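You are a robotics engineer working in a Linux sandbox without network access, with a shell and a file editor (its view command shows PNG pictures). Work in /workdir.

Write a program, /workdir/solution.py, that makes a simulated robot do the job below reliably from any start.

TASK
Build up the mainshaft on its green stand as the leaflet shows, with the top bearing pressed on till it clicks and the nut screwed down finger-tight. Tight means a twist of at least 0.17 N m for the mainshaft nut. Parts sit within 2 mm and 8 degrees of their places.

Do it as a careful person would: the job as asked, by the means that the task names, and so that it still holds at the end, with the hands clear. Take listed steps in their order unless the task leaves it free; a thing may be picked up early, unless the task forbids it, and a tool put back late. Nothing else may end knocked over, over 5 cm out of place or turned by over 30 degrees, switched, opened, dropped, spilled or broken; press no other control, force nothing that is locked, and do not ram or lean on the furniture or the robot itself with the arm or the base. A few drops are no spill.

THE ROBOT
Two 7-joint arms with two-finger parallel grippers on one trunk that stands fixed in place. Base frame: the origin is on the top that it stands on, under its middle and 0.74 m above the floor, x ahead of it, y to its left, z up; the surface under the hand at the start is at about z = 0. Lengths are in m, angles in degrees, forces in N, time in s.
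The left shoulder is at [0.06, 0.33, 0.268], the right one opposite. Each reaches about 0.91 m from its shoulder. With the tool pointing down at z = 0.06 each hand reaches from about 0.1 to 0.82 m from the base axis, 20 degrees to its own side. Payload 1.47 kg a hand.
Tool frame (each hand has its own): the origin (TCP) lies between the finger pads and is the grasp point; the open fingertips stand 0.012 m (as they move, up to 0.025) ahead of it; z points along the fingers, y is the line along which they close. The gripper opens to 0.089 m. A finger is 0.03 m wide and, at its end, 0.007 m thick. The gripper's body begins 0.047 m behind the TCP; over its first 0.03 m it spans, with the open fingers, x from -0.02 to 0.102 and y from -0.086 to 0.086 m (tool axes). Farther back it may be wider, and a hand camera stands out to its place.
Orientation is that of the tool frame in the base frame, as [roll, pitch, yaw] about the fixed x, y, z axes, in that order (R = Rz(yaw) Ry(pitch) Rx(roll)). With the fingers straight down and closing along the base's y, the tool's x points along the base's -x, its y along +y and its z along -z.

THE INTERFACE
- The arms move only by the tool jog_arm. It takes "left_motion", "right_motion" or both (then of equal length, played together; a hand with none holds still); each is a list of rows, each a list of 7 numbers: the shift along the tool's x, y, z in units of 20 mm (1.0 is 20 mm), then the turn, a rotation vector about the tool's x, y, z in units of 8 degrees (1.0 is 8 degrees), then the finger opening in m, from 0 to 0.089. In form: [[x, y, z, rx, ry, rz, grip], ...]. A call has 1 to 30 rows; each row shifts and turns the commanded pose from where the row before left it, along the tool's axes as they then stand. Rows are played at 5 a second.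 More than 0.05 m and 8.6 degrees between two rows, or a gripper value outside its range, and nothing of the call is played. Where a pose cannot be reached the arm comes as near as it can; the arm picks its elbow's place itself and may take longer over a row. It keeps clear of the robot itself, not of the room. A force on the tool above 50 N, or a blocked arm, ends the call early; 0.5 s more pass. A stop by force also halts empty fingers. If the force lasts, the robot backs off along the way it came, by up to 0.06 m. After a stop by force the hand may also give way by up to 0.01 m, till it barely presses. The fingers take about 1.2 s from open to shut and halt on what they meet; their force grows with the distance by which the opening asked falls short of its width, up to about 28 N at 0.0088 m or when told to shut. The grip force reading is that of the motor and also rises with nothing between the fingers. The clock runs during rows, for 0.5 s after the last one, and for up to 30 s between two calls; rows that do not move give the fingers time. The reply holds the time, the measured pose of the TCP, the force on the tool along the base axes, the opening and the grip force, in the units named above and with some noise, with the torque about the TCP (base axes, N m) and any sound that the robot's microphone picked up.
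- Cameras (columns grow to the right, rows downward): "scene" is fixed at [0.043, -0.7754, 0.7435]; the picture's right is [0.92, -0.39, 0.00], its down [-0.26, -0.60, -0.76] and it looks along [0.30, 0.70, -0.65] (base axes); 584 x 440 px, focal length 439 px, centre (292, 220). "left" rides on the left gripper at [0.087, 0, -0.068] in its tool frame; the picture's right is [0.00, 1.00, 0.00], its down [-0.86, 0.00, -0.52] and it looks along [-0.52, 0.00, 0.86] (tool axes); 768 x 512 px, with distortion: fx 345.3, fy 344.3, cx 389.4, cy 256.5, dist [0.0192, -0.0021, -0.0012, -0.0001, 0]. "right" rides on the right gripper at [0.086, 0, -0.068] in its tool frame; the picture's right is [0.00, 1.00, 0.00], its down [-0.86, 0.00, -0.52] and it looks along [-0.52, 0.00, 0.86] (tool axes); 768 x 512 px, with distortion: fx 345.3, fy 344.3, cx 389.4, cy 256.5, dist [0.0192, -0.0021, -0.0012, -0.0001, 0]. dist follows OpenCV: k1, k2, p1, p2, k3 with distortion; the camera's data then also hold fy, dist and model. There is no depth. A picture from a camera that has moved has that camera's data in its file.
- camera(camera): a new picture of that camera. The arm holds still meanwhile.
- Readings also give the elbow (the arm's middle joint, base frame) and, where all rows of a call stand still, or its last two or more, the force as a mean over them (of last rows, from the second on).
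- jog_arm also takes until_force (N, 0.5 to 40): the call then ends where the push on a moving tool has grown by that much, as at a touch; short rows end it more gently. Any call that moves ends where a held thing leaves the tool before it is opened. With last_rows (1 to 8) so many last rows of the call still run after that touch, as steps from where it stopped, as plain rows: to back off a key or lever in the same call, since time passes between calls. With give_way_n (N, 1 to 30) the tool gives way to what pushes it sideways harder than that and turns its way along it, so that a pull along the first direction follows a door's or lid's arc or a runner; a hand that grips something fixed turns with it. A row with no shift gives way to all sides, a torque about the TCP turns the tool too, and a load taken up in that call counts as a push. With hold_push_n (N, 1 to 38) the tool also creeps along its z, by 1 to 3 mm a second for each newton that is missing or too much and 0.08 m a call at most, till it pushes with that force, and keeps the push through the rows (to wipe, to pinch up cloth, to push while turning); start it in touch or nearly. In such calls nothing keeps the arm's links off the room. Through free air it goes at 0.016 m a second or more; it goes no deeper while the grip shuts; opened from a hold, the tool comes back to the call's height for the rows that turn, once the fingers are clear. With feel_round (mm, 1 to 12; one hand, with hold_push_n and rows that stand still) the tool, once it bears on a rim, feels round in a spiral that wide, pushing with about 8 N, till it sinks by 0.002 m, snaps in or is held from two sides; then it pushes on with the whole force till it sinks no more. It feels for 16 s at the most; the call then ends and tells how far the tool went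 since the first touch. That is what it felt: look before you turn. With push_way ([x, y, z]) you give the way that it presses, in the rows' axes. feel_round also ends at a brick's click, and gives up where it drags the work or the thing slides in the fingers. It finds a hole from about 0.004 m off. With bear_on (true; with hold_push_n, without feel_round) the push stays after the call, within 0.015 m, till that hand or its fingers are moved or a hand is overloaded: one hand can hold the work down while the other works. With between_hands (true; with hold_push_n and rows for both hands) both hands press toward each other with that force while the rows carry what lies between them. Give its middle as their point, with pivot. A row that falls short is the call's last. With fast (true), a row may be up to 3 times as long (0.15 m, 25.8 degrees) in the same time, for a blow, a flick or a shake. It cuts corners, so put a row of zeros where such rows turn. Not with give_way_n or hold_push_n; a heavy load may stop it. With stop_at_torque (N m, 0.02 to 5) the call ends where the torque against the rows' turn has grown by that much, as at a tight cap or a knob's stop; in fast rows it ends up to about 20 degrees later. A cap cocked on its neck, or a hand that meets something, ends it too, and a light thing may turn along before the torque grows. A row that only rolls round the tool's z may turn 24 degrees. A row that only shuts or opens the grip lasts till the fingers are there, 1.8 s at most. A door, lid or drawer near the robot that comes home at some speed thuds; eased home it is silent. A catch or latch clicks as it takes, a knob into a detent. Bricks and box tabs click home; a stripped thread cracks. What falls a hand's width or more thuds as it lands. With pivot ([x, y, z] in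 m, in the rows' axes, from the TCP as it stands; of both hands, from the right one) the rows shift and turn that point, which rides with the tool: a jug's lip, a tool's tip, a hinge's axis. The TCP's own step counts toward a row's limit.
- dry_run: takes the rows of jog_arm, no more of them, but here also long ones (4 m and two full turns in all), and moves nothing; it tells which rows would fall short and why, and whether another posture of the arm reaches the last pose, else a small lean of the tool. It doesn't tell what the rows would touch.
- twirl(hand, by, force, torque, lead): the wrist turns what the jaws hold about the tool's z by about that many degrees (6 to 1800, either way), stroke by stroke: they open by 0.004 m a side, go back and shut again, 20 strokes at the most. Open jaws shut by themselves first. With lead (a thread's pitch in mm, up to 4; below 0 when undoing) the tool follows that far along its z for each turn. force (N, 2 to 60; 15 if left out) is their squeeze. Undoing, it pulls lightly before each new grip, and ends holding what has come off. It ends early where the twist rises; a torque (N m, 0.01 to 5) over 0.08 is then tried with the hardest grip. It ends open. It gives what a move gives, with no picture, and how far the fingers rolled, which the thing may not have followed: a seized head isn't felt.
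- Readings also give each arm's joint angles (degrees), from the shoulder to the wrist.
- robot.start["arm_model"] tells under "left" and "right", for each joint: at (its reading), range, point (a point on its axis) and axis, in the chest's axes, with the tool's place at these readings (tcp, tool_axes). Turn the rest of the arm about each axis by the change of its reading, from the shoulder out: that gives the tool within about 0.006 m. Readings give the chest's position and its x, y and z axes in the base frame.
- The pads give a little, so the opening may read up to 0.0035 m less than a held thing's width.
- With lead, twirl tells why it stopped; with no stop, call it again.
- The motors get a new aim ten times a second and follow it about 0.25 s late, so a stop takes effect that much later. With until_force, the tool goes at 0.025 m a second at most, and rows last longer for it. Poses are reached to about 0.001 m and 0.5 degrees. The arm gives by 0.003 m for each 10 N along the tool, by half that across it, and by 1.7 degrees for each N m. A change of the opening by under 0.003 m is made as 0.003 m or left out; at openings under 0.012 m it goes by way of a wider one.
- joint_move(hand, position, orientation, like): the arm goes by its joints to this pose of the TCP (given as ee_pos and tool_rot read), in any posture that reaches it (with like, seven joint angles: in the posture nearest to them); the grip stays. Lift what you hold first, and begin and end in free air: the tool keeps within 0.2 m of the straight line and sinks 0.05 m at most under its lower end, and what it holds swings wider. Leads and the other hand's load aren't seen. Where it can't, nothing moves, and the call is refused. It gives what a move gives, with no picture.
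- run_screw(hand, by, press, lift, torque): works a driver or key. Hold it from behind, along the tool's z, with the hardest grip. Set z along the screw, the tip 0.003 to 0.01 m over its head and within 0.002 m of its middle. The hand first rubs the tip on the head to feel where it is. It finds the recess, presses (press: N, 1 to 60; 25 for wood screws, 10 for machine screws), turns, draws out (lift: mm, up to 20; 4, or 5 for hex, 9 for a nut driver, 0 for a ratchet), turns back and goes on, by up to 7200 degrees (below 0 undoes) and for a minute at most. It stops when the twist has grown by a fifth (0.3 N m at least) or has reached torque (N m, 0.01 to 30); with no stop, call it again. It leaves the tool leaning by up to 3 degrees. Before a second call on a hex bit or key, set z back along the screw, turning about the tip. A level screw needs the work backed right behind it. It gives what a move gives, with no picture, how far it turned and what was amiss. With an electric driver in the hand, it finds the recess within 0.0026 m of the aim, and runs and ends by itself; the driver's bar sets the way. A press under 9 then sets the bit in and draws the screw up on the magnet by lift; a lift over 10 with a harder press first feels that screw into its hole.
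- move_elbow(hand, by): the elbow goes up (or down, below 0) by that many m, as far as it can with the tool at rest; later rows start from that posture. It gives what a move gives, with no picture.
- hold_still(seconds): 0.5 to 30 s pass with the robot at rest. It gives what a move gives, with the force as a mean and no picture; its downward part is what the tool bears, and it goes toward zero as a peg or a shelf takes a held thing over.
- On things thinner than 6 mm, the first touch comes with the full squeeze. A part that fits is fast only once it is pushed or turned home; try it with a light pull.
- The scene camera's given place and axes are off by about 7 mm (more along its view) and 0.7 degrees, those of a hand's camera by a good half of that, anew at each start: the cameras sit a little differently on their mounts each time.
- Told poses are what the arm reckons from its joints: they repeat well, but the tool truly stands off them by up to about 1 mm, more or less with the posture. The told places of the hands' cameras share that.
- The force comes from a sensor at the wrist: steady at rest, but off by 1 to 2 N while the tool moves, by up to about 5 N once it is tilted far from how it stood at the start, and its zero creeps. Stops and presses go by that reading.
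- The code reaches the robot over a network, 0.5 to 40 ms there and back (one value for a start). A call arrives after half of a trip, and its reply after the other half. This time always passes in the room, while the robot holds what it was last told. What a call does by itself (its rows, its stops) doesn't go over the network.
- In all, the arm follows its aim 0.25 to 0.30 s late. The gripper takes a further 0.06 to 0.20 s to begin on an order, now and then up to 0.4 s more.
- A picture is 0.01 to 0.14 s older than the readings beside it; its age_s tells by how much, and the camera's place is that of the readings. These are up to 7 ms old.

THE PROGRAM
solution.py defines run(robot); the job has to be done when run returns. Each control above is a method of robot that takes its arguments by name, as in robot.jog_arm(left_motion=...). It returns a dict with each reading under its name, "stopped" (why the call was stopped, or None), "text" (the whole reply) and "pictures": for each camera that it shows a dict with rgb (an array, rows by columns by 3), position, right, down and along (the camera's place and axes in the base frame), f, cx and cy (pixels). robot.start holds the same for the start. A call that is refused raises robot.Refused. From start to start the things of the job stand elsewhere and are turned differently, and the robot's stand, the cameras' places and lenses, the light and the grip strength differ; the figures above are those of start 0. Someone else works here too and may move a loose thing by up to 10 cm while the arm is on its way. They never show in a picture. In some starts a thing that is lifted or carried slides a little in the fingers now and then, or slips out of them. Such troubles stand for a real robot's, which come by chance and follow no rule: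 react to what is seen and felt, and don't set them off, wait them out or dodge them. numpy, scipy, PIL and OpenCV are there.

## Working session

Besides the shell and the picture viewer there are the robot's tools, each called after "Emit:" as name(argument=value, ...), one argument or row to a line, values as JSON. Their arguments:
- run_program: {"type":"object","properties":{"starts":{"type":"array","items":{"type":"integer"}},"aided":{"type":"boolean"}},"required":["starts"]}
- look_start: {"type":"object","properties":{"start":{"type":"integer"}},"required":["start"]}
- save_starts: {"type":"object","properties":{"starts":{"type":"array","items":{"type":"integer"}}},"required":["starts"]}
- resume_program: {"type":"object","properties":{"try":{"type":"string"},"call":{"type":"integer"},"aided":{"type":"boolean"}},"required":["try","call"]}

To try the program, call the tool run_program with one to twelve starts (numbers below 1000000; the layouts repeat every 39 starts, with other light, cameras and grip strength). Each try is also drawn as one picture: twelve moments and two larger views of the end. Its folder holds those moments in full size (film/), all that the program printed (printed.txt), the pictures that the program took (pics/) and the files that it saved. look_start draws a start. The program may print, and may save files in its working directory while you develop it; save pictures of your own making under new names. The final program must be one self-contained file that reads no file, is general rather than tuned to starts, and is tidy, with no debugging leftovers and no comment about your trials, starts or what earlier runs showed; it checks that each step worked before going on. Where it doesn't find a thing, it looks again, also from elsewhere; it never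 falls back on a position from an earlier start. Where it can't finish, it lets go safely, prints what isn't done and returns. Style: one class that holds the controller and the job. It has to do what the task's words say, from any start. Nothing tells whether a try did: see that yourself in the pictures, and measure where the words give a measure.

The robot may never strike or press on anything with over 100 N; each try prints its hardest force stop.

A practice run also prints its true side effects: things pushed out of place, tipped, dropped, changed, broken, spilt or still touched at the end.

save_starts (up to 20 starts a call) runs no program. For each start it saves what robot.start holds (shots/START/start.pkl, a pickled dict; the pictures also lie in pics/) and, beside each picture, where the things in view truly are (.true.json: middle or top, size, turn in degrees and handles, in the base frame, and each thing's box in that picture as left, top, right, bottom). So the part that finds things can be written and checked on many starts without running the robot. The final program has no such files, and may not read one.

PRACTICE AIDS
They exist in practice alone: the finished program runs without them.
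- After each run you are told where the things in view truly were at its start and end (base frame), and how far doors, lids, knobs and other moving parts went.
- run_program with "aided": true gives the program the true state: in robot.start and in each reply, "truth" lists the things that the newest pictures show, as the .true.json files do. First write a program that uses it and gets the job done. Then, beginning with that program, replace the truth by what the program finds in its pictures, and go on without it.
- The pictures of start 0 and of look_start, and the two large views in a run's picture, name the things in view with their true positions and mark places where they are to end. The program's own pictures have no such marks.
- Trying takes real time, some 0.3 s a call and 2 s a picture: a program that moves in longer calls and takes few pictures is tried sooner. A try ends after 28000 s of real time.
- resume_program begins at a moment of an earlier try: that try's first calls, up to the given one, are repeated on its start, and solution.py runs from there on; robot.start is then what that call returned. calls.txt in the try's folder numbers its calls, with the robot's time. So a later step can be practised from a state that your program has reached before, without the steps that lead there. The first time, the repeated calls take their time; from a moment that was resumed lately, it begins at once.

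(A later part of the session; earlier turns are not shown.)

```bash
cd /workdir && cat src/a_head.py src/b_motion.py
```

```text
"""Builds up the gearbox mainshaft on its stand with a two-armed robot."""
import heapq
from collections import Counter
from contextlib import suppress
from types import SimpleNamespace as Record

import cv2
import numpy as np
from scipy import ndimage
from scipy.optimize import least_squares
from scipy.spatial.transform import Rotation

HANDS = ("left", "right")
UP = np.array([0.0, 0.0, 1.0])
WIDE = 0.089

# The leaflet's steps, each with the height at which the part's underside comes to rest.
STEPS = (("copper", 0.054), ("needle", 0.058), ("red", 0.058), ("brass", 0.078), ("hub", 0.084),
         ("shift", 0.081), ("brass", 0.102), ("needle", 0.102), ("blue", 0.102), ("yellow", 0.128),
         ("spacer", 0.145), ("green", 0.157), ("bearing", 0.173), ("washer", 0.187), ("nut", 0.190))

# Width, height, and how far above its underside the fingertips take hold of a part.
KINDS = {
    "copper": Record(name="copper thrust ring", width=0.042, height=0.004, hold=-0.001),
    "needle": Record(name="needle bearing", width=0.031, height=0.026, hold=0.013),
    "red": Record(name="red-ringed gear", width=0.057, height=0.026, hold=0.008),
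    "brass": Record(name="brass synchro ring", width=0.050, height=0.006, hold=-0.001),
    "hub": Record(name="synchro hub", width=0.045, height=0.018, hold=0.007),
    "shift": Record(name="shift sleeve", width=0.060, height=0.024, hold=0.013),
    "blue": Record(name="blue-ringed gear", width=0.052, height=0.025, hold=0.014),
    "yellow": Record(name="yellow-ringed gear", width=0.047, height=0.017, hold=0.006),
    "spacer": Record(name="distance sleeve", width=0.034, height=0.012, hold=0.003),
    "green": Record(name="green-ringed gear", width=0.040, height=0.015, hold=0.004),
    "bearing": Record(name="mainshaft bearing", width=0.047, height=0.014, hold=0.003),
    "washer": Record(name="lock washer", width=0.031, height=0.003, hold=-0.001),
    "nut": Record(name="mainshaft nut", width=0.024, height=0.013, hold=0.003),
}
# Each kind's shape in mm: the rings that make it up (bore radius, outer radius, bottom, top), and the
# circles that show as edges (radius, height, weight).
SHAPES = {
    "copper": (((13, 21, 0, 4),), ((20.4, 4, 1), (13.1, 4, 1), (20.6, 0.2, 0.8), (13.1, 0.2, 0.8))),
    "needle": (((13.2, 15.5, 0, 26),), ((15.4, 26, 1), (13.3, 26, 0.7), (15.4, 0, 1))),
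    "red": (((15.9, 28.5, 0, 18), (15.9, 20, 18, 26)), ((15.9, 26, 1), (20, 26, 0.8), (23.4, 20, 0.8), (28.5, 0, 0.2))),
    "brass": (((20.3, 24.7, 0, 6),), ((20.3, 6, 1), (20.3, 0, 1), (24.7, 6, 0.5), (24.7, 0, 0.4))),
    "hub": (((13, 22.2, 0, 18),), ((22.2, 18, 1), (13, 18, 0.8), (22.2, 0, 0.8))),
    "shift": (((26.2, 29.9, 0, 24), (23, 27, 3, 21)),
              ((26.2, 24, 1), (23, 21, 1), (23, 3, 1), (29.7, 23, 0.7), (29.9, 16, 0.8), (29.9, 8, 0.8), (29.9, 0.5, 0.8))),
    "blue": (((15.8, 26, 6, 25),), ((22.6, 25, 1), (17.8, 25, 1), (15.8, 25, 0.7), (26, 6, 0.2))),
    "yellow": (((12.9, 23.3, 0, 17),), ((20.5, 17, 1), (15.4, 17, 1), (12.9, 17, 0.5), (23.3, 0, 0.2))),
    "spacer": (((13.2, 16.9, 0, 12),), ((13.4, 12, 1), (16.4, 12, 1), (16.8, 0.2, 0.6), (13.3, 0.2, 0.6))),
    "green": (((13, 20, 0, 15),), ((17.5, 15, 1), (13.9, 15, 1), (20, 0, 0.2))),
    "bearing": (((10.2, 23.4, 0, 14),), ((20, 14, 1), (13.6, 14, 1), (10.4, 14, 0.8), (22.8, 14, 0.7), (23.3, 0.3, 0.4))),
    "washer": (((8.3, 15.4, 0, 3),), ((15.2, 3, 1), (8.4, 3, 1), (15.2, 0, 1), (8.4, 0, 1))),
    "nut": (((7.4, 11.9, 0, 13),), ((7.4, 13, 1), (11.9, 13, 1.5), (11.9, 0, 0.6))),
    "tip": (((0, 8, 0, 20),), ((7.7, 20, 3),)),
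}
# A circle on each kind's top (radius and height in mm), and its colour there beside the grey bench's:
# the logarithms of red and of blue over green, and the least and the most of the brightness.
FACES = {
    "copper": (17, 4, 0.48, -0.48, -1.3, 1), "needle": (14.2, 26, -0.02, 0.05, -3, -0.5),
    "red": (22, 20, 0.73, -0.05, -1.3, 1), "brass": (22, 6, 0.23, -0.73, -1.3, 1),
    "hub": (17.5, 18, -0.04, 0.08, -3, -0.3), "shift": (27.3, 24, 0, 0, -0.8, 1),
    "blue": (20.2, 25, -0.44, 0.52, -1.3, 1), "yellow": (17.5, 17, 0.16, -1.1, -1.3, 1),
    "spacer": (14.7, 12, 0, 0, -0.7, 1), "green": (15.5, 15, -0.7, -0.5, -1.3, 1),
    "bearing": (16.5, 14, 0, 0.02, -3, -0.3), "washer": (12, 3, -0.03, 0.07, -3, -0.5),
    "nut": (10, 13, 0, 0, -0.7, 1),
}
BLACK = ("needle", "hub", "washer")
SPLINED = ("hub", "yellow", "green")
# Where a part's underside stops until it is pressed or screwed home.
CATCHES = {"bearing": 0.175, "nut": 0.1997}
NUT_PITCH = 1.5
NUT_TORQUE = 0.25
SHAFT_TOP = 0.208
SPLINE_TOP = 0.173
BOARD = 0.009
PEDESTAL = 0.008
WOOD = (0.13, -0.2)
NOTHING = (np.zeros((0, 3)), np.zeros(0))
EMPTY = Record(centre=np.array([0.0, 0.0, 0.02]), axis=-UP)
PALM = 0.047
LENS = np.array([0.087, 0.0, -0.068])
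GAZE = np.array([[0.0, 1.0, 0.0], [-0.857, 0.0, -0.515], [-0.515, 0.0, 0.857]])

# Balls that fill an arm: joint, axis and distance along it, axis and distance aside, radius.
NEAR_BALLS = ((1, 2, 0.0, 1, 0.0, 0.05), (1, 2, 0.0, 1, 0.045, 0.05), (1, 2, 0.0, 1, 0.085, 0.05),
              (1, 2, 0.07, 1, 0.08, 0.048), (1, 2, 0.115, 1, 0.04, 0.048), (1, 2, 0.15, 1, 0.0, 0.047),
              (1, 2, 0.2, 1, 0.0, 0.046), (1, 2, 0.25, 1, 0.0, 0.046))
ELBOW_BALLS = ((3, 4, 0.0, 3, 0.0, 0.048), (3, 4, 0.0, 3, -0.045, 0.046), (3, 4, 0.0, 3, -0.085, 0.046),
               (4, 4, -0.3, 3, -0.07, 0.044), (4, 4, -0.26, 3, -0.03, 0.043), (4, 4, -0.22, 3, 0.0, 0.042))
FAR_BALLS = ((4, 4, -0.17, 5, 0.0, 0.04), (4, 4, -0.12, 5, -0.035, 0.032), (4, 4, -0.08, 5, -0.06, 0.03),
             (4, 4, -0.04, 5, -0.06, 0.032), (4, 4, 0.0, 5, -0.055, 0.04), (4, 4, 0.0, 5, 0.0, 0.043))
# Balls that fill the wrist, the gripper's body and its camera: place in the tool frame, radius.
BODY_BALLS = ((0, 0, -0.27, 0.041), (0, 0, -0.235, 0.041), (0, 0, -0.2, 0.041), (0, 0, -0.165, 0.041),
              (0, 0, -0.13, 0.039), (0, 0.02, -0.1, 0.032), (0, -0.02, -0.1, 0.032),
              (0, 0, -0.07, 0.023), (0, 0.03, -0.07, 0.023), (0, -0.03, -0.07, 0.023),
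              (0.085, 0, -0.068, 0.021), (0.058, 0, -0.098, 0.014))
# Balls that fill a finger: x, y from its pad outward, z from its tip, radius.
FINGER_BALLS = ((0, 0.024, -0.06, 0.02), (0, 0.012, -0.04, 0.017),
                (-0.009, 0.005, -0.02, 0.006), (0.009, 0.005, -0.02, 0.006),
                (-0.0115, 0.0035, -0.0035, 0.0035), (0, 0.0035, -0.0035, 0.0035),
                (0.0115, 0.0035, -0.0035, 0.0035))


class MainshaftBuilder:
    """The controller of both arms and the job that it does."""

    def __init__(self, robot):
        self.robot = robot
        self.state = robot.start
        self.arms = {hand: self.read_arm(hand) for hand in HANDS}
        self.random = np.random.default_rng(0)
        self.sounds = ""
        self.stand = None
        self.stack_top = 0.0
        self.free_ahead = 0.0
        self.views = []
        self.parts = []
        self.refuted = []
        self.boards = []
        self.clutter = np.zeros((0, 4))
        self.bare = np.zeros((0, 3))
        self.needed = [name for name, _ in STEPS]
        self.surveyed = False
        self.on_the_shaft = False

    # ------------------------------------------------------------------ geometry

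    @staticmethod
    def unit(vector):
        return vector / np.maximum(np.linalg.norm(vector, axis=-1, keepdims=True), 1e-12)

    @staticmethod
    def turn(axis, degrees):
        return Rotation.from_rotvec(np.radians(degrees) * np.asarray(axis, float)).as_matrix()

    @staticmethod
    def angle(a, b):
        """Degrees between two unit vectors."""
        return float(np.degrees(np.arccos(np.clip(a @ b, -1, 1))))

    @classmethod
    def swing(cls, a, b):
        """The smallest rotation that takes the unit vector a to b."""
        about = np.cross(a, b)
        if np.linalg.norm(about) < 1e-9:
            about = np.cross(a, (0.8, 0.6, 0.0))
        return cls.turn(cls.unit(about), cls.angle(a, b))

    @classmethod
    def down(cls, yaw, pitch=0.0):
        """Tool axes with the fingers down; the camera looks toward yaw, and pitch lowers it."""
        return cls.turn(UP, yaw) @ cls.turn((0, 1, 0), -pitch) @ np.diag([-1.0, 1.0, -1.0])

    @staticmethod
    def tip_reach(opening):
        """How far the fingertips stand ahead of the TCP at this opening."""
        return float(np.sqrt(0.055 ** 2 - (opening / 2 - 0.009) ** 2)) - 0.030

    # ---------------------------------------------------------------- kinematics

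    def read_arm(self, hand):
        model = self.state["arm_model"][hand]
        chest = np.array(self.state["chest position"])
        return Record(at=np.array(model["at"]), range=np.array(model["range"]),
                      point=np.array(model["point"]) + chest, axis=self.unit(np.array(model["axis"])),
                      tcp=np.array(model["tcp"]) + chest,
                      axes=Rotation.from_matrix(np.array(model["tool_axes"]).T).as_matrix(),
                      side=1 if hand == "right" else -1, aim=self.pose(hand), opening=WIDE,
                      held=None, way_out=None, mount=np.zeros(6), grey=None,
                      over_shaft=False, watch=None, tip=None, shaft=None)

    def pose(self, hand):
        return (np.array(self.state[hand + "_ee_pos"]),
                Rotation.from_euler("xyz", self.state[hand + "_tool_rot"], degrees=True).as_matrix())

    def joints(self, hand):
        return np.array(self.state[hand + "_joint angles"])

    def chain(self, hand, q):
        """Joint points, joint axes, TCP and tool axes for each posture in q."""
        arm, q = self.arms[hand], np.atleast_2d(q)
        rot, shift = np.broadcast_to(np.eye(3), (len(q), 3, 3)), np.zeros((len(q), 3))
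        points, axes = np.empty((2, len(q), 7, 3))
        for i in range(7):
            points[:, i], axes[:, i] = rot @ arm.point[i] + shift, rot @ arm.axis[i]
            rot = rot @ Rotation.from_rotvec(np.outer(np.radians(q[:, i] - arm.at[i]), arm.axis[i])).as_matrix()
            shift = points[:, i] - rot @ arm.point[i]
        return points, axes, rot @ arm.tcp + shift, rot @ arm.axes

    def solve(self, hand, place, axes, seeds, keep_elbow=False, rounds=30):
        """Postures near the seeds that reach the poses, and which of them are valid."""
        q = np.array(np.atleast_2d(seeds), float)
        for _ in range(rounds):
            points, about, tcp, rot = self.chain(hand, q)
            twist = Rotation.from_matrix(axes @ rot.transpose(0, 2, 1)).as_rotvec()
            error = np.hstack([place - tcp, 0.3 * twist])
            jac = np.concatenate([np.cross(about, tcp[:, None] - points), 0.3 * about], axis=2)
            if keep_elbow:
                jac[:, 2] = 0
            gram = jac.transpose(0, 2, 1) @ jac + 1e-4 * np.eye(6)
            step = np.degrees(jac @ np.linalg.solve(gram, error[..., None]))[..., 0]
            q += step / np.maximum(1, np.abs(step).max(axis=1, keepdims=True) / 30)
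        if keep_elbow:
            q[:, ::2] = (q[:, ::2] + 180) % 360 - 180
        limits = self.arms[hand].range
        inside = ((q > limits[:, 0] + 3) & (q < limits[:, 1] - 3)).all(axis=1)
        return q, inside & (np.linalg.norm(error, axis=1) < 3e-4)

    def postures(self, hand, places, axes, swivels=(0,), wrists=(0,)):
        """Postures that reach the given poses, with the index of the pose that each reaches."""
        arm = self.arms[hand]
        places, axes = np.atleast_2d(places), np.reshape(axes, (-1, 3, 3))
        way = places - 0.2 * axes[:, :, 2] - arm.point[0]
        bearing = arm.side * np.degrees(np.arctan2(way[:, 1], way[:, 0]))
        seeds = np.array([[b - swivel, -10, swivel, 130, wrist, 50 if abs(wrist) < 120 else -30, 0]
                          for b in bearing for swivel in swivels for wrist in wrists])
        index = np.repeat(np.arange(len(places)), len(swivels) * len(wrists))
        q, valid = self.solve(hand, places[index], axes[index], seeds, keep_elbow=True)
        return q[valid], index[valid]

    # ----------------------------------------------------------------- clearance

    def hand_balls(self, hand, places, axes, opening, with_load=True):
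        """Middles and radii of the balls that fill the hand at each of these poses."""
        reach = self.tip_reach(opening)
        balls = list(BODY_BALLS) + [(x, side * (y + opening / 2), z + reach, radius)
                                    for x, y, z, radius in FINGER_BALLS for side in (-1, 1)]
        load = self.arms[hand].held
        if load is not None and with_load:
            kind = KINDS[load.kind]
            balls.append((*load.centre, np.hypot(kind.width, kind.height) / 2))
        balls = np.array(balls)
        return places[:, None] + balls[:, :3] @ axes.transpose(0, 2, 1), balls[:, 3]

    def link_balls(self, hand, points, about, table):
        joint, first, along, second, aside, radius = np.array(table).T
        offset = along[:, None] * about[:, first.astype(int)] + aside[:, None] * about[:, second.astype(int)]
        return points[:, joint.astype(int)] + self.arms[hand].side * offset, radius

    @staticmethod
    def post_distance(points, posts):
        """Distance of points from the nearest upright cylinder (x, y, radius, top)."""
        if not len(posts):
            return np.full(points.shape[:-1], 1.0)
        aside = np.hypot(points[..., :1] - posts[:, 0], points[..., 1:2] - posts[:, 1]) - posts[:, 2]
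        above = points[..., 2:] - posts[:, 3]
        outside = np.hypot(np.maximum(aside, 0), np.maximum(above, 0))
        return (outside + np.minimum(np.maximum(aside, above), 0)).min(axis=-1)

    def fixed_posts(self):
        """The robot's own columns, and the stand with all that is on it, as upright cylinders."""
        posts = [(0, 0, 0.05, 0.06), (0.03, 0, 0.038, 0.105), (-0.025, 0, 0.038, 0.105), (-0.08, 0, 0.038, 0.105)]
        for arm in self.arms.values():
            x, y = arm.point[0, :2]
            posts += [(x, y, 0.047, 0.27), (x, y, 0.063, 0.011), (x - 0.065, y, 0.028, 0.05)]
        if self.stand is None:
            posts.append((0.3, -0.1, 0.5, SHAFT_TOP))
        else:
            x, y = self.stand
            posts += [(x, y, 0.0125, SHAFT_TOP), (x, y, 0.027, 0.032), (x, y, 0.022, 0.054),
                      (x, y, 0.03, self.stack_top), (x - 0.03, y, 0.007, 0.027)]
            posts += [(x + a, y + b, 0.008, 0.017) for a in (-0.037, 0.037) for b in (-0.037, 0.037)]
        return np.array(posts)

    def part_posts(self, without=None):
        posts = []
        for part in self.parts:
            if part is not without:
                kind, lean = KINDS[part.kind], np.hypot(*part.axis[:2])
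                top = part.centre[2] + (kind.height * abs(part.axis[2]) + kind.width * lean) / 2
                posts.append((*part.centre[:2], (kind.width + kind.height * lean * 0.6) / 2, top))
        return np.array(posts).reshape(-1, 4)

    def side_wall(self):
        """How far to the left the bench is free of the wall at its end."""
        return 0.65 if self.stand is None else max(0.65, self.stand[1] + 1.03)

    def room_distance(self, points):
        """Distance of points from the fixed things: columns, mast, stand, leaflets and walls."""
        foot, mast = np.array([-0.005, 0, 0.1]), self.unit(np.array([-0.2, 0, 0.9]))
        offset = points - foot
        from_mast = np.linalg.norm(offset - np.maximum(offset @ mast, 0)[..., None] * mast, axis=-1) - 0.025
        front = max(self.free_ahead, 0.19 + (self.stand[0] if self.stand is not None else 0.23))
        from_leaflet = np.maximum(0.8 * (front - points[..., 0]) + 0.6 * points[..., 2], points[..., 2] - 0.275)
        from_wall = np.minimum(0.7 - points[..., 0], self.side_wall() - points[..., 1])
        return np.min([self.post_distance(points, self.fixed_posts()), from_mast, from_leaflet, from_wall], axis=0)

    def clearance(self, hand, q, opening=None, floor=None):
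        """The least gap between the arm in each posture and the robot and the room.

        Without a floor, the other arm is taken as parked and the hand is only held against the robot.
        """
        points, about, tcp, axes = self.chain(hand, q)
        opening = self.arms[hand].opening if opening is None else opening
        near, near_r = self.link_balls(hand, points, about, NEAR_BALLS)
        elbow, elbow_r = self.link_balls(hand, points, about, ELBOW_BALLS)
        far, far_r = self.link_balls(hand, points, about, FAR_BALLS)
        grip, grip_r = self.hand_balls(hand, tcp, axes, opening, with_load=floor is not None)
        outer, outer_r = np.concatenate([far, grip], axis=1), np.r_[far_r, grip_r]
        moving, moving_r = np.concatenate([near[:, 5:], elbow, outer], axis=1), np.r_[near_r[5:], elbow_r, outer_r]
        other = HANDS[hand == "left"]
        points, about, tcp, axes = self.chain(other, self.rest(other) if floor is None else self.joints(other))
        links, links_r = self.link_balls(other, points, about, NEAR_BALLS + ELBOW_BALLS + FAR_BALLS)
        fist, fist_r = self.hand_balls(other, tcp, axes, WIDE)

        def gap(a, a_radius, b, b_radius):
            square = (a * a).sum(-1)[:, :, None] + (b * b).sum(-1)[:, None] - 2 * a @ b.transpose(0, 2, 1)
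            return (np.sqrt(np.maximum(square, 0)) - a_radius[:, None] - b_radius).min(axis=(1, 2))

        gaps = [gap(outer, outer_r, near, near_r),
                gap(grip[:, 5:], grip_r[5:], far[:, :3], far_r[:3]),
                gap(moving, moving_r, np.concatenate([links, fist], axis=1), np.r_[links_r, fist_r]) - 0.025,
                (self.room_distance(moving) - moving_r)[:, :-len(grip_r) + 5 if floor is None else None].min(axis=1),
                (elbow[..., 2] - elbow_r).min(axis=1) - 0.25, (far[..., 2] - far_r).min(axis=1) - 0.08]
        if floor is not None:
            gaps.append((grip[..., 2] - grip_r).min(axis=1) - floor)
            gaps.append((self.post_distance(grip, self.clutter) - grip_r).min(axis=1))
        return np.min(gaps, axis=0)

    # -------------------------------------------------------------------- motion

    def note(self, reply):
        self.state = reply
        self.sounds += "".join(line for line in reply["text"].splitlines() if line.startswith("heard"))
        return reply

    def rows(self, hand, place, axes, opening, stride):
        """Rows that lead straight from the commanded pose to this one."""
        start, rot = self.arms[hand].aim
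        twist = Rotation.from_matrix(rot.T @ axes).as_rotvec()
        count = max(1, int(np.ceil(max(np.linalg.norm(place - start) / stride,
                                       np.degrees(np.linalg.norm(twist)) / 8))))
        rows = []
        for _ in range(count):
            rows.append([*map(float, rot.T @ (place - start) / count / 0.02),
                         *map(float, np.degrees(twist) / count / 8), float(opening)])
            rot = rot @ Rotation.from_rotvec(twist / count).as_matrix()
        return rows

    def move(self, hand, place=None, axes=None, opening=None, stride=0.04, **options):
        """Moves the tool along a straight line; tells whether it got there without a stop."""
        arm = self.arms[hand]
        place = arm.aim[0] if place is None else np.asarray(place, float)
        axes = arm.aim[1] if axes is None else axes
        arm.opening = arm.opening if opening is None else float(np.clip(opening, 0, WIDE))
        rows = self.rows(hand, place, axes, arm.opening, stride)
        for first in range(0, len(rows), 30):
            if self.note(self.robot.jog_arm(**{hand + "_motion": rows[first:first + 30]}, **options))["stopped"]:
                arm.aim = self.pose(hand)
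                return False
        arm.aim = (place, axes)
        return np.linalg.norm(self.pose(hand)[0] - place) < 0.004

    def move_exactly(self, hand, place, axes=None):
        """Moves there, then works off the sideways error that the joints' play leaves."""
        arm = self.arms[hand]
        if not self.move(hand, place, axes, stride=0.02):
            return False
        for _ in range(5):
            error = (place - self.pose(hand)[0]) * (1, 1, 0)
            if np.linalg.norm(error) < 0.00035:
                break
            arm.aim = (place - 0.7 * error, arm.aim[1])
            self.move(hand, place)
        return True

    def free_way(self, hand, a, b, margin):
        """Whether the joints can go straight from a to b, with the tool near its straight line."""
        share = np.linspace(0, 1, int(np.abs(b - a).max() / 3) + 3)[:, None]
        q = a + share * (b - a)
        tcp = self.chain(hand, q)[2]
        if (np.linalg.norm(tcp - tcp[0] - share * (tcp[-1] - tcp[0]), axis=1).max() > 0.15
                or tcp[:, 2].min() < min(tcp[0, 2], tcp[-1, 2]) - 0.025):
            return False
        gap = self.clearance(hand, q, floor=0.03)
        from_ends = 0.1 * np.minimum(np.linalg.norm(tcp - tcp[0], axis=1), np.linalg.norm(tcp - tcp[-1], axis=1))
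        return bool((gap >= np.minimum(margin, min(gap[0], gap[-1]) - 0.002 + from_ends)).all())

    def route(self, hand, goal, margin=0.03):
        """Postures that lead from the present one to the goal through free air, or None."""
        start, limits = self.joints(hand), self.arms[hand].range
        if self.free_way(hand, start, goal, margin):
            return [goal]
        for count, spread in ((200, (10, 15, 0, 15, 0, 0, 0)), (400, (25, 25, 0, 25, 0, 8, 30)), (500, (25,) * 7)):
            aside = self.random.normal(0, spread, (count, 7))
            aside[:, 5] -= aside[:, 1] + aside[:, 3]
            vias = start + self.random.choice(np.linspace(0, 1, 5), (count, 1)) * (goal - start) + aside
            vias = np.clip(vias, limits[:, 0] + 5, limits[:, 1] - 5)
            vias = vias[self.clearance(hand, vias, floor=0.1) > margin + 0.01][:count // 4]
            nodes = np.vstack([start, goal, vias])
            cost = np.linalg.norm((nodes[:, None] - nodes) * (1, 1, 1, 1, 0.7, 0.7, 0.4), axis=2) + 15
            queue, reached = [(0.0, 0.0, (0,))], set()
            for _ in range(4 * count):
                if not queue:
                    break
                _, spent, path = heapq.heappop(queue)
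                last = path[-1]
                if last in reached or (last and not self.free_way(hand, nodes[path[-2]], nodes[last], margin)):
                    continue
                if last == 1:
                    return list(nodes[list(path[1:])])
                reached.add(last)
                for i in set(range(len(nodes))) - reached:
                    heapq.heappush(queue, (spent + cost[last, i] + (i != 1) * cost[i, 1],
                                           spent + cost[last, i], path + (i,)))
        return None

    def swing_to(self, hand, q):
        """Moves by the joints to a posture; tells whether it got there."""
        _, _, (place,), (axes,) = self.chain(hand, q)
        try:
            self.note(self.robot.joint_move(
                hand=hand, position=place.tolist(), like=q.tolist(),
                orientation=Rotation.from_matrix(axes).as_euler("xyz", degrees=True).tolist()))
        except self.robot.Refused as why:
            print("refused", hand, self.joints(hand), q.round(), why)  # DEBUG
            return False
        self.arms[hand].aim = self.pose(hand) if self.state["stopped"] else (place, axes)
        return not self.state["stopped"] and np.abs(self.joints(hand) - q).max() < 20

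    def travel(self, hand, goal):
        """Takes the arm to a posture through free air; tells whether it got there."""
        for _ in range(4):
            way = self.route(hand, goal)
            if way is None:
                return False
            if all(self.swing_to(hand, q) for q in way):
                return True
            if self.state["stopped"]:
                break
        return False

    def rest(self, hand):
        """The posture in which an arm is folded away on its own side, short of the wall."""
        room = (self.side_wall() - 0.15 - self.arms[hand].point[0, 1]) / 0.35
        first = -np.degrees(np.arcsin(room)) if hand == "left" and room < 1 else -100
        return np.array([first, -25, 0, 135, 0, 70, np.clip(self.joints(hand)[6], -90, 90)])

    def parked(self, hand):
        return np.abs(self.joints(hand) - self.rest(hand))[:6].max() < 12

    def park(self, hand):
        return self.parked(hand) or self.travel(hand, self.rest(hand))
```

```bash
cd /workdir && cat src/e_job.py
```

```text
    # ------------------------------------------------------------ handling parts

    def go_to(self, plans, purpose):
        """Takes a hand to the start of the first of these plans that works, and returns that plan."""
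        tried = []
        for plan in plans:
            hand = plan.hand
            if len(tried) < 8 and all(hand != other or np.abs(plan.hover - q).max() > 25 for other, q in tried):
                tried.append((hand, plan.hover))
                there = self.park(HANDS[hand == "left"]) and self.travel(hand, plan.hover)
                self.arms[hand].way_out = None
                self.check_hold(hand)
                rows = self.rows(hand, plan.place, plan.axes, plan.opening, 0.01) if there else []
                if there and not self.robot.dry_run(**{hand + "_motion": rows[:30]}).get(hand + " hand would fall short"):
                    self.arms[hand].way_out = self.arms[hand].aim
                    return plan
                print("no way", there, hand, plan.hover.round())  # DEBUG
        raise RuntimeError(f"no way was found to {purpose}")

    def withdraw(self, hand):
        """Takes the hand straight back to where it came in from."""
        arm = self.arms[hand]
        if arm.way_out is not None:
            self.move(hand, arm.way_out[0], stride=0.025)
            arm.way_out = None

    def holds(self, hand):
        """Whether the fingers are shut on something as wide as the held part."""
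        width = KINDS[self.arms[hand].held.kind].width
        return self.state[hand + "_grasp_force"] > 10 and abs(self.state[hand + "_gripper_width"] - width) < 0.0045

    def check_hold(self, hand):
        held = self.arms[hand].held
        if held is not None and not self.holds(hand):
            raise RuntimeError(f"the {KINDS[held.kind].name} slipped out of the fingers")

    def let_go(self, hand, spare=0.012):
        arm = self.arms[hand]
        self.move(hand, opening=KINDS[arm.held.kind].width + spare)
        arm.held = None

    def approach(self, plan, part):
        """Closes in on a part under the camera's eye; returns the grasp, or None where the plan no longer fits."""
        kind = KINDS[part.kind]
        for back, doubts in ((0.035, (0.002, 0.004, 0.006, 0.009, 0.009)), (0.012, (0.001, 0.002, 0.004))):
            before = part.centre
            self.sight(plan.hand, part, [(doubt, min(60 * doubt, 0.3)) for doubt in doubts])
            pose = self.grasp_pose(part, plan.yaw, plan.pitch, plan.spare)
            if (pose is None or np.linalg.norm(part.centre - before) > 1.2 * doubts[-1] + 0.001
                    or np.linalg.norm(pose.place - plan.place) > 0.008 or np.abs(pose.axes - plan.axes).max() > 0.15):
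                return None
            above = pose.place + (back + kind.height - kind.hold) * plan.way
            if not self.move(plan.hand, above, pose.axes, plan.opening, stride=0.025):
                return None
        return pose

    def close_on(self, hand, part, pose):
        """Feels its way down round the part and shuts the fingers; tells whether they hold it."""
        kind, arm = KINDS[part.kind], self.arms[hand]
        growth = self.tip_reach(kind.width) - self.tip_reach(arm.opening)
        thin = kind.height < 0.008 and part.centre[2] - self.ground_height(part.centre[None])[0] < kind.height
        if not self.move(hand, pose.place - thin * (growth + 0.004) * UP, stride=0.01, until_force=5):
            self.report("touch %.1f" % (1000 * (arm.aim[0][2] - pose.place[2])), hand)  # DEBUG
            if arm.aim[0][2] > pose.place[2] + 0.004:
                return False
            self.move(hand, arm.aim[0] + (growth + 0.0005) * UP)
        self.move(hand, opening=kind.width - 0.012)
        place, axes = self.pose(hand)
        axis = axes.T @ part.axis * (1, 0, 1)
        arm.held = Record(kind=part.kind, centre=axes.T @ (part.centre - place) * (1, 0, 1),
                          axis=-np.sign(axis[2]) * self.unit(axis), mark=axes.T @ part.mark)
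        self.report("closed", hand)  # DEBUG
        return self.holds(hand)

    def take(self, part):
        """Picks a part up from the bench; returns the hand that holds it."""
        name = KINDS[part.kind].name
        for _ in range(5):
            plan = self.go_to(self.grasp_plans(part), "the " + name)
            hand, arm = plan.hand, self.arms[plan.hand]
            print("plan", hand, plan.yaw, plan.pitch, plan.spare, round(plan.cost, 2), plan.hover.round())  # DEBUG
            pose = self.approach(plan, part)
            if (pose and self.close_on(hand, part, pose)
                    and self.move(hand, arm.aim[0] + 0.02 * plan.way, stride=0.01) and self.holds(hand)):
                self.parts = [other for other in self.parts if other is not part]
                self.withdraw(hand)
                self.check_hold(hand)
                return hand
            if arm.held is not None:
                self.move(hand, pose.place, stride=0.01, until_force=3)
                self.let_go(hand, plan.spare)
            self.withdraw(hand)
        raise RuntimeError(f"the {name} could not be picked up")

    def put_down(self, hand):
        """Stands the held part on a bare place from which it can be taken to the shaft."""
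        arm, held = self.arms[hand], self.arms[hand].held
        kind = KINDS[held.kind]
        pitch = np.degrees(np.arctan2(-held.axis[0], -held.axis[2]))
        spots = self.bare[self.post_distance(self.bare, self.part_posts()) > 0.035]
        detour = (np.linalg.norm((spots - arm.aim[0])[:, :2], axis=1)
                  + 2 * np.abs(np.linalg.norm(spots[:, :2] - self.stand, axis=1) - 0.2))
        for spot in spots[np.argsort(detour)]:
            part = Record(kind=held.kind, centre=np.r_[spot[:2], self.ground_height(spot[None])[0] + kind.height / 2],
                          axis=UP, mark=np.array([1.0, 0, 0]), score=1.0)
            poses = [Record(place=part.centre + 0.008 * UP - axes @ held.centre, axes=axes, cost=0.0)
                     for axes in (self.down(yaw, np.clip(pitch, -55, 22)) for yaw in range(0, 360, 20))]
            self.free_ahead = 0.0
            plans = self.reach_plans(hand, poses, kind.width + 0.012, wrists=(0, -70, 70), way=UP)
            if plans and plans[0].cost < 1.5 and any(
                    self.arms[plan.hand].over_shaft and plan.pitch == 0 and plan.cost < 1.2 for plan in self.grasp_plans(part)):
                break
        else:
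            raise RuntimeError(f"there is no room to put the {kind.name} down")
        plan = self.go_to(plans, f"put the {kind.name} down")
        self.move(hand, plan.place + 0.015 * UP, plan.axes, stride=0.02)
        self.move(hand, plan.place - 0.014 * UP, stride=0.005, until_force=3)
        self.report("put down pitch %.0f" % pitch, hand)  # DEBUG
        self.move(hand, arm.aim[0] + 0.001 * UP)
        flat = arm.aim[1] @ (0, 1, 0)
        part.mark = self.unit(np.cross(flat, UP))
        self.let_go(hand)
        self.withdraw(hand)
        self.parts.append(part)

    # ------------------------------------------------------------ work at the shaft

    def on_shaft(self, hand, underside, axes=None):
        """Where the TCP stands when the held part is on the shaft with its underside at this height."""
        arm = self.arms[hand]
        axes = arm.aim[1] if axes is None else axes
        return np.r_[arm.shaft, underside + KINDS[arm.held.kind].height / 2] - axes @ arm.held.centre

    def underside(self, hand):
        """The height of the held part's underside."""
        place, axes = self.pose(hand)
        held = self.arms[hand].held
        return (place + axes @ held.centre)[2] - KINDS[held.kind].height / 2

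    @staticmethod
    def deepest(held, seat):
        """The lowest height to which the palm lets a held part's underside go down the shaft."""
        lean, slope, depth = -held.axis[0], -held.axis[2], held.centre[2] + PALM
        if depth * lean - (0.02 + held.centre[0]) * slope > 0.016:
            return seat - 0.002
        room = min((depth - 0.008 * abs(lean)) / slope - 0.004, 0.07)
        return max(seat - 0.002, SHAFT_TOP - room - KINDS[held.kind].height / 2)

    def hang_over_shaft(self, hand, seat):
        """Brings the held part over the shaft, level and centred; tells whether its hold allows that."""
        arm, held = self.arms[hand], self.arms[hand].held
        for _ in range(3):
            low = self.deepest(held, seat) + KINDS[held.kind].height / 2
            plans = self.shaft_plans(hand, held, low) if arm.over_shaft and -0.8 < held.axis[0] < 0.53 else []
            if not plans:
                return False
            self.go_to(plans, "the shaft")
            centre, axis = held.centre, held.axis
            self.measure_held(hand)
            if np.linalg.norm(held.centre - centre) < 0.005 and self.angle(held.axis, axis) < 5:
                break
        axes = self.swing(arm.aim[1] @ held.axis, UP) @ arm.aim[1]
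        self.move_exactly(hand, self.on_shaft(hand, SHAFT_TOP + 0.004, axes), axes)
        self.check_hold(hand)
        return True

    def centre_by_touch(self, hand):
        """Touches the shaft's thread with four sides of the held part's bore, and takes the middle."""
        arm, held = self.arms[hand], self.arms[hand].held
        play = min(ring[0] for ring in SHAPES[held.kind][0]) / 1000 - 0.008 - 0.0015 * (held.kind in SPLINED)
        if play < 0.002:
            return True
        if not self.move(hand, self.on_shaft(hand, 0.191), stride=0.005, until_force=4):
            return False
        across = arm.aim[1][:, 1]
        for way in (np.cross(across, UP), across):
            middle, touches = self.on_shaft(hand, 0.191), []
            for side in (way, -way):
                self.move(hand, middle + max(play - 0.003, 0) * side, stride=0.01)
                if self.move(hand, middle + (play + 0.005) * side, stride=0.0008, until_force=2.5):
                    return False
                self.check_hold(hand)
                touches.append((self.pose(hand)[0] - middle) @ way)
                self.report("gauge %.2f" % (touches[-1] * 1000), hand)  # DEBUG
            print("    GAUGE %s %s shift %.2f play %.2f/%.2f" % (held.kind, hand, 500 * sum(touches), 500 * (touches[0] - touches[1]), play * 1000))  # DEBUG
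            arm.shaft = arm.shaft + 0.4 * np.mean(touches) * way[:2]
            held.centre = held.centre - 0.6 * np.mean(touches) * (arm.aim[1].T @ way)
        self.move(hand, self.on_shaft(hand, 0.191), stride=0.01)
        return True

    def lower(self, hand, seat):
        """Lowers the held part as far as the palm allows, or till it touches; tells whether it is past all steps."""
        held = self.arms[hand].held
        deepest = self.deepest(held, seat)
        self.move(hand, self.on_shaft(hand, deepest), stride=0.0025, until_force=4)
        self.report(f"lower {deepest*1000:.1f} -> {self.underside(hand)*1000:.1f}", hand)  # DEBUG
        self.check_hold(hand)
        if deepest < 0.12:
            return self.underside(hand) < seat + 0.006
        return self.underside(hand) < max(CATCHES.get(held.kind, seat), SPLINE_TOP - 0.012) + 0.004

    def mesh_splines(self, hand, seat):
        """Feels at three angles how deep the part sinks on the pointed splines, and turns it to the gaps."""
        first, heights, gap = self.arms[hand].aim[1], [self.underside(hand)], 0.0
        for trial, twist in enumerate((20, -20, 0, 3, -3)):
            if trial == 2:
                gap = np.degrees(np.angle(-np.array(heights) @ np.exp(2j * np.pi * np.array([0, 1, -1]) / 3))) / 6
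            self.move(hand, self.on_shaft(hand, SPLINE_TOP + 0.004))
            axes = self.turn(UP, gap + twist) @ first
            self.move_exactly(hand, self.on_shaft(hand, SPLINE_TOP + 0.004, axes), axes)
            if self.lower(hand, seat):
                return True
            heights.append(self.underside(hand))
        return False

    def feel_in(self, hand, seat):
        """Lets the held part feel for the shaft's middle where it has caught on a step."""
        arm, height = self.arms[hand], self.underside(hand)
        self.note(self.robot.jog_arm(**{hand + "_motion": [[0, 0, 0, 0, 0, 0, arm.opening]] * 3}, hold_push_n=4,
                                     feel_round=3, push_way=(arm.aim[1].T @ -UP).tolist()))
        self.report(f"felt -> {self.underside(hand)*1000:.1f}", hand)  # DEBUG
        arm.aim = (self.pose(hand)[0], arm.aim[1])
        self.check_hold(hand)
        if self.underside(hand) < height - 0.002:
            arm.held.centre += arm.aim[1].T @ ((self.on_shaft(hand, 0) - arm.aim[0]) * (1, 1, 0))
        return self.lower(hand, seat)

    def lead_down(self, hand, seat):
        """Leads the held part from over the shaft past its steps; tells whether it got there."""
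        name = self.arms[hand].held.kind
        if not self.centre_by_touch(hand):
            return False
        if seat <= SPLINE_TOP:
            self.move_exactly(hand, self.on_shaft(hand, 0.19 if name == "bearing" else SPLINE_TOP + 0.003))
        self.peek(hand)  # DEBUG
        through = self.lower(hand, seat)
        for _ in range(2):
            if not through and name in SPLINED and self.underside(hand) < SPLINE_TOP + 0.005:
                through = self.mesh_splines(hand, seat)
            if not through:
                through = self.feel_in(hand, seat)
        if through and SHAPES[name][0][0][0] > 15:
            self.move_exactly(hand, self.on_shaft(hand, self.underside(hand)))
            self.peek(hand)  # DEBUG
        return through

    def slip_on(self, hand, seat):
        """Slips the held part onto the shaft, or else puts it down for a better hold."""
        for _ in range(3):
            if not self.hang_over_shaft(hand, seat):
                break
            if self.lead_down(hand, seat):
                self.on_the_shaft = True
                self.let_go(hand)
                self.withdraw(hand)
                return
            self.withdraw(hand)
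        self.put_down(hand)

    def hand_at_shaft(self, opening):
        """Brings an empty hand over the shaft with its fingers straight down, and returns it."""
        hands = sorted((hand for hand in HANDS if self.arms[hand].over_shaft), key=self.parked)
        plan = self.go_to([plan for hand in hands for plan in self.shaft_plans(hand, EMPTY, 0.185)[:20]], "the shaft")
        self.move_exactly(plan.hand, np.r_[self.arms[plan.hand].shaft, SHAFT_TOP + 0.035], plan.axes)
        self.move(plan.hand, opening=opening)
        return plan.hand

    def take_off(self, part):
        """Takes hold of a part that has stuck on the shaft and lifts it off; returns the hand, or None."""
        kind, done = KINDS[part.kind], STEPS[:len(STEPS) - len(self.needed)]
        floor = max([0.054] + [seat + KINDS[name].height for name, seat in done if KINDS[name].width > kind.width - 0.003])
        corner = max(part.centre[2] - min(kind.height / 2, 0.007), floor + 0.0015)
        opening, poses = min(kind.width + 0.026, WIDE), []
        for yaw in range(0, 360, 15):
            for pitch in (0, 38, 46):
                axes = self.down(yaw, pitch)
                place = np.r_[part.centre[:2], corner] - axes @ (0.007 * (pitch > 0), 0, self.tip_reach(kind.width))
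                poses.append(Record(place=place + 0.008 * axes[2, 0] * -UP, axes=axes,
                                    cost=pitch / 60 + 2 * abs(axes[:, 1] @ part.axis)))
        back = SHAFT_TOP + 0.03 - part.centre[2] + kind.height / 2
        plans = [plan for hand in HANDS if self.arms[hand].over_shaft
                 for plan in self.reach_plans(hand, poses, opening, part, (0, -30, 30), (0, -70, 70), back, way=UP)]
        plan = self.go_to(sorted(plans, key=lambda plan: plan.cost), f"the {kind.name} on the shaft")
        hand, arm = plan.hand, self.arms[plan.hand]
        print("take off", hand, (plan.axes @ GAZE[2]).round(2), round(plan.cost, 2), plan.hover.round())  # DEBUG
        self.move(hand, opening=opening)
        if self.close_on(hand, part, plan) and self.move(hand, arm.way_out[0], stride=0.005, until_force=12) and self.holds(hand):
            self.on_the_shaft = False
            return hand
        if arm.held is not None:
            self.let_go(hand)
        self.withdraw(hand)
        return None

    def press_bearing(self):
        """Presses the bearing home with both fingertips."""
        hand = self.hand_at_shaft(0.023)
        arm = self.arms[hand]
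        top = CATCHES["bearing"] + KINDS["bearing"].height + self.tip_reach(arm.opening)
        self.move(hand, np.r_[arm.shaft, top - 0.008], stride=0.005, until_force=5)
        self.report("on bearing", hand)  # DEBUG
        self.sounds = ""
        for force in (26, 32, 38) if self.pose(hand)[0][2] < top + 0.004 else ():
            if "snap" not in self.sounds:
                self.note(self.robot.jog_arm(**{hand + "_motion": [[0, 0, 0, 0, 0, 0, arm.opening]] * 15}, hold_push_n=force))
                self.report("pressed", hand)  # DEBUG
                arm.aim = (self.pose(hand)[0], arm.aim[1])
        for _ in range(2):
            self.move(hand, arm.aim[0] + 0.008 * UP)
        self.withdraw(hand)
        if "snap" not in self.sounds:
            raise RuntimeError("the bearing did not click home")

    def tighten_nut(self, nut):
        """Screws the nut down till it is tight."""
        kind = KINDS["nut"]
        hand = self.hand_at_shaft(kind.width + 0.014)
        arm = self.arms[hand]
        height = np.clip(nut.centre[2] - kind.height / 2, STEPS[-1][1], CATCHES["nut"]) + kind.hold
        self.move(hand, np.r_[arm.shaft, height + self.tip_reach(kind.width)], stride=0.01, until_force=5)
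        tight = False
        for _ in range(5):
            self.note(self.robot.twirl(hand=hand, by=1800, lead=NUT_PITCH, torque=NUT_TORQUE, force=20))
            self.report("twirl", hand)  # DEBUG
            tight = "torque" in (self.state["stopped"] or "")
            if self.state["stopped"]:
                break
        arm.aim, arm.opening = self.pose(hand), kind.width + 0.014
        self.move(hand)
        self.withdraw(hand)
        if not tight:
            raise RuntimeError("the nut did not come tight")

    def see_home(self, name, seat):
        """Makes sure that the part on the shaft has got to its seat; else takes it off and tries anew."""
        part = self.find_on_shaft(name, seat)
        if not self.sits(part, CATCHES.get(name, seat)):
            hand = self.take_off(part)
            if hand is not None:
                self.slip_on(hand, seat)
            return False
        if name in CATCHES:
            self.press_bearing() if name == "bearing" else self.tighten_nut(part)
            if not self.sits(self.find_on_shaft(name, seat), seat):
                raise RuntimeError(f"the {KINDS[name].name} is not down on its seat")
        return True

    # ------------------------------------------------------------------- the job

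    def fetch(self, name):
        """Picks up a part of this kind; returns the hand that holds it."""
        found = [part for part in self.parts if part.kind == name]
        if not found:
            raise RuntimeError(f"the {KINDS[name].name} was not found")
        return self.take(max(found, key=lambda part: part.score))

    def clear_stand(self):
        """Moves away parts that lie so near the shaft that the stack would hang over them."""
        for part in list(self.parts):
            if np.linalg.norm(part.centre[:2] - self.stand) < 0.075:
                self.put_down(self.take(part))

    def do_step(self, name, seat):
        """Does one step of the leaflet, taking it up again where an earlier attempt broke off."""
        if not self.surveyed:
            self.survey()
        if self.on_the_shaft is None:
            missed = sum(part.kind == name for part in self.parts) < self.needed.count(name)
            self.on_the_shaft = bool(self.find_on_shaft(name, seat).score > (0.25 if missed else 0.55))
        if not self.stack_top and not self.on_the_shaft:
            self.clear_stand()
        for _ in range(6):
            if not self.on_the_shaft:
                self.slip_on(self.fetch(name), seat)
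            if self.on_the_shaft and self.see_home(name, seat):
                self.stack_top, self.on_the_shaft = max(self.stack_top, seat + KINDS[name].height), False
                self.needed.remove(name)
                return
        raise RuntimeError(f"the {KINDS[name].name} does not go onto its seat")

    def recover(self):
        """Frees both hands safely after a mishap."""
        for hand, arm in self.arms.items():
            arm.aim = self.pose(hand)
            if arm.held is not None:
                self.on_the_shaft = self.on_the_shaft or None
                threaded = (arm.over_shaft and self.underside(hand) < SHAFT_TOP - 0.003
                            and np.linalg.norm(arm.aim[0][:2] - arm.shaft) < 0.03)
                if self.holds(hand) and not threaded:
                    self.withdraw(hand)
                    with suppress(RuntimeError, self.robot.Refused):
                        self.put_down(hand)
            if arm.held is not None:
                self.let_go(hand)
            self.withdraw(hand)
        self.surveyed = bool(self.on_the_shaft)

    def build(self):
        """Goes through the leaflet's steps and folds the arms away."""
        mishaps = 0
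        while self.needed and mishaps < 7:
            name, seat = STEPS[-len(self.needed)]
            print("==", name, self.state["time"])  # DEBUG
            try:
                self.do_step(name, seat)
                mishaps = 0
            except (RuntimeError, self.robot.Refused) as why:
                print(f"Mishap: {why}.")
                mishaps += 1
                self.recover()
        for hand in HANDS:
            self.park(hand)
        if self.needed:
            print("Not done: " + ", ".join(KINDS[name].name for name in self.needed) + ".")
        else:
            print("The mainshaft is built up, with the bearing pressed home and the nut tight.")


def run(robot):
    MainshaftBuilder(robot).build()
```

Emit:
run_program(
  starts=[4,23],
  aided=true,
)

```text
start 4: the program ran to its end; ended at 1282 s after 705 calls; force stops 0; side effects: none; picture: runs/023_start4/film.png
truly, at the start (base frame, m): copper thrust ring middle [0.24, -0.22, 0.019], turned -90.0 degrees; red-ringed gear middle [0.429, 0.19, 0.022], turned 107.0 degrees; brass synchro ring middle [0.25, 0.021, 0.02], turned -59.0 degrees; synchro hub middle [0.136, -0.479, 0.009], turned 108.0 degrees; grooved shift sleeve middle [0.169, -0.12, 0.012], turned 104.0 degrees; brass synchro ring middle [0.325, -0.305, 0.02], turned -24.0 degrees; needle bearing middle [0.286, -0.519, 0.013], turned 174.0 degrees; blue-ringed gear middle [0.103, -0.242, 0.013], turned 83.0 degrees; yellow-ringed gear middle [0.416, -0.078, 0.009], turned -144.0 degrees; distance sleeve middle [0.203, 0.19, 0.011], turned 123.0 degrees; green-ringed gear middle [0.396, -0.181, 0.017], turned 159.0 degrees; black lock washer middle [0.34, 0.188, 0.019], turned 51.0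 degrees; mainshaft bearing middle [0.408, -0.433, 0.015], turned -18.0 degrees; mainshaft nut middle [0.451, 0.011, 0.016], turned -106.0 degrees; left gear board middle [0.338, 0.103, 0.009], turned -92.0 degrees; mainshaft leaflet middle [0.608, -0.08, 0.133], turned -85.0 degrees
truly, at the end (base frame, m): needle bearing middle [0.28, -0.1, 0.071], turned -39.0 degrees; red-ringed gear middle [0.28, -0.101, 0.071], turned 81.0 degrees; brass synchro ring middle [0.287, -0.101, 0.084], turned -76.0 degrees; synchro hub middle [0.136, -0.479, 0.009], turned 108.0 degrees; grooved shift sleeve middle [0.169, -0.12, 0.012], turned 104.0 degrees; brass synchro ring middle [0.325, -0.305, 0.02], turned -24.0 degrees; needle bearing middle [0.286, -0.519, 0.013], turned 174.0 degrees; blue-ringed gear middle [0.103, -0.242, 0.013], turned 83.0 degrees; yellow-ringed gear middle [0.416, -0.078, 0.009], turned -144.0 degrees; distance sleeve middle [0.203, 0.19, 0.011], turned 123.0 degrees; green-ringed gear middle [0.396, -0.181, 0.017], turned 159.0 degrees; black lock washer middle [0.34, 0.188, 0.019], turned 51.0 degrees; mainshaft bearing middle [0.408, -0.433, 0.015], turned -18.0 degrees; mainshaft nut middle [0.451, 0.011, 0.016], turned -106.0 degrees; flange nut middle [0.29, 0.536, 0.082], turned -90.0 degrees; pump cover middle [0.29, 0.48, 0.069], turned -90.0 degrees
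needed ['brass', 'hub', 'shift', 'brass', 'needle', 'blue', 'yellow', 'spacer', 'green', 'bearing', 'washer', 'nut']

start 23: the program ran to its end; ended at 1172 s after 798 calls; force stops 0; side effects: none; picture: runs/023_start23/film.png
truly, at the start (base frame, m): copper thrust ring middle [0.256, -0.164, 0.019], turned -89.0 degrees; needle bearing middle [0.36, 0.12, 0.022], turned 148.0 degrees; red-ringed gear middle [0.416, -0.018, 0.013], turned -113.0 degrees; brass synchro ring middle [0.24, 0.07, 0.02], turned -57.0 degrees; synchro hub middle [0.115, 0.038, 0.009], turned -3.0 degrees; grooved shift sleeve middle [0.044, 0.16, 0.012], turned 107.0 degrees; brass synchro ring middle [0.342, -0.247, 0.02], turned -23.0 degrees; needle bearing middle [0.143, -0.158, 0.013], turned -33.0 degrees; blue-ringed gear middle [0.234, -0.468, 0.013], turned 33.0 degrees; yellow-ringed gear middle [0.258, 0.161, 0.018], turned 150.0 degrees; distance sleeve middle [0.427, 0.24, 0.015], turned 33.0 degrees; green-ringed gear middle [0.053, -0.125, 0.008], turned 20.0 degrees; black lock washer middle [0.325, 0.24, 0.019], turned 53.0 degrees; mainshaft bearing middle [0.377, -0.439, 0.007], turned 17.0 degrees; mainshaft nut middle [0.306, 0.074, 0.016], turned -32.0 degrees; mainshaft leaflet middle [0.599, -0.112, 0.133], turned -87.0 degrees
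truly, at the end (base frame, m): red-ringed gear middle [0.28, -0.049, 0.071], turned -134.0 degrees; grooved shift sleeve middle [0.281, -0.05, 0.093], turned -12.0 degrees; brass synchro ring middle [0.281, -0.05, 0.105], turned 20.0 degrees; blue-ringed gear middle [0.28, -0.05, 0.115], turned 125.0 degrees; yellow-ringed gear middle [0.28, -0.05, 0.137], turned 150.0 degrees; distance sleeve middle [0.28, -0.05, 0.151], turned 17.0 degrees; green-ringed gear middle [0.28, -0.05, 0.165], turned 31.0 degrees; black lock washer middle [0.281, -0.05, 0.189], turned 39.0 degrees; mainshaft bearing middle [0.28, -0.05, 0.18], turned 92.0 degrees; mainshaft nut middle [0.28, -0.05, 0.197], turned -20.0 degrees; pump cover middle [0.29, 0.53, 0.069], turned -90.0 degrees; brass wear plate middle [0.29, 0.53, 0.055], turned -90.0 degrees; flange nut middle [0.29, 0.474, 0.082], turned -90.0 degrees
needed []
```

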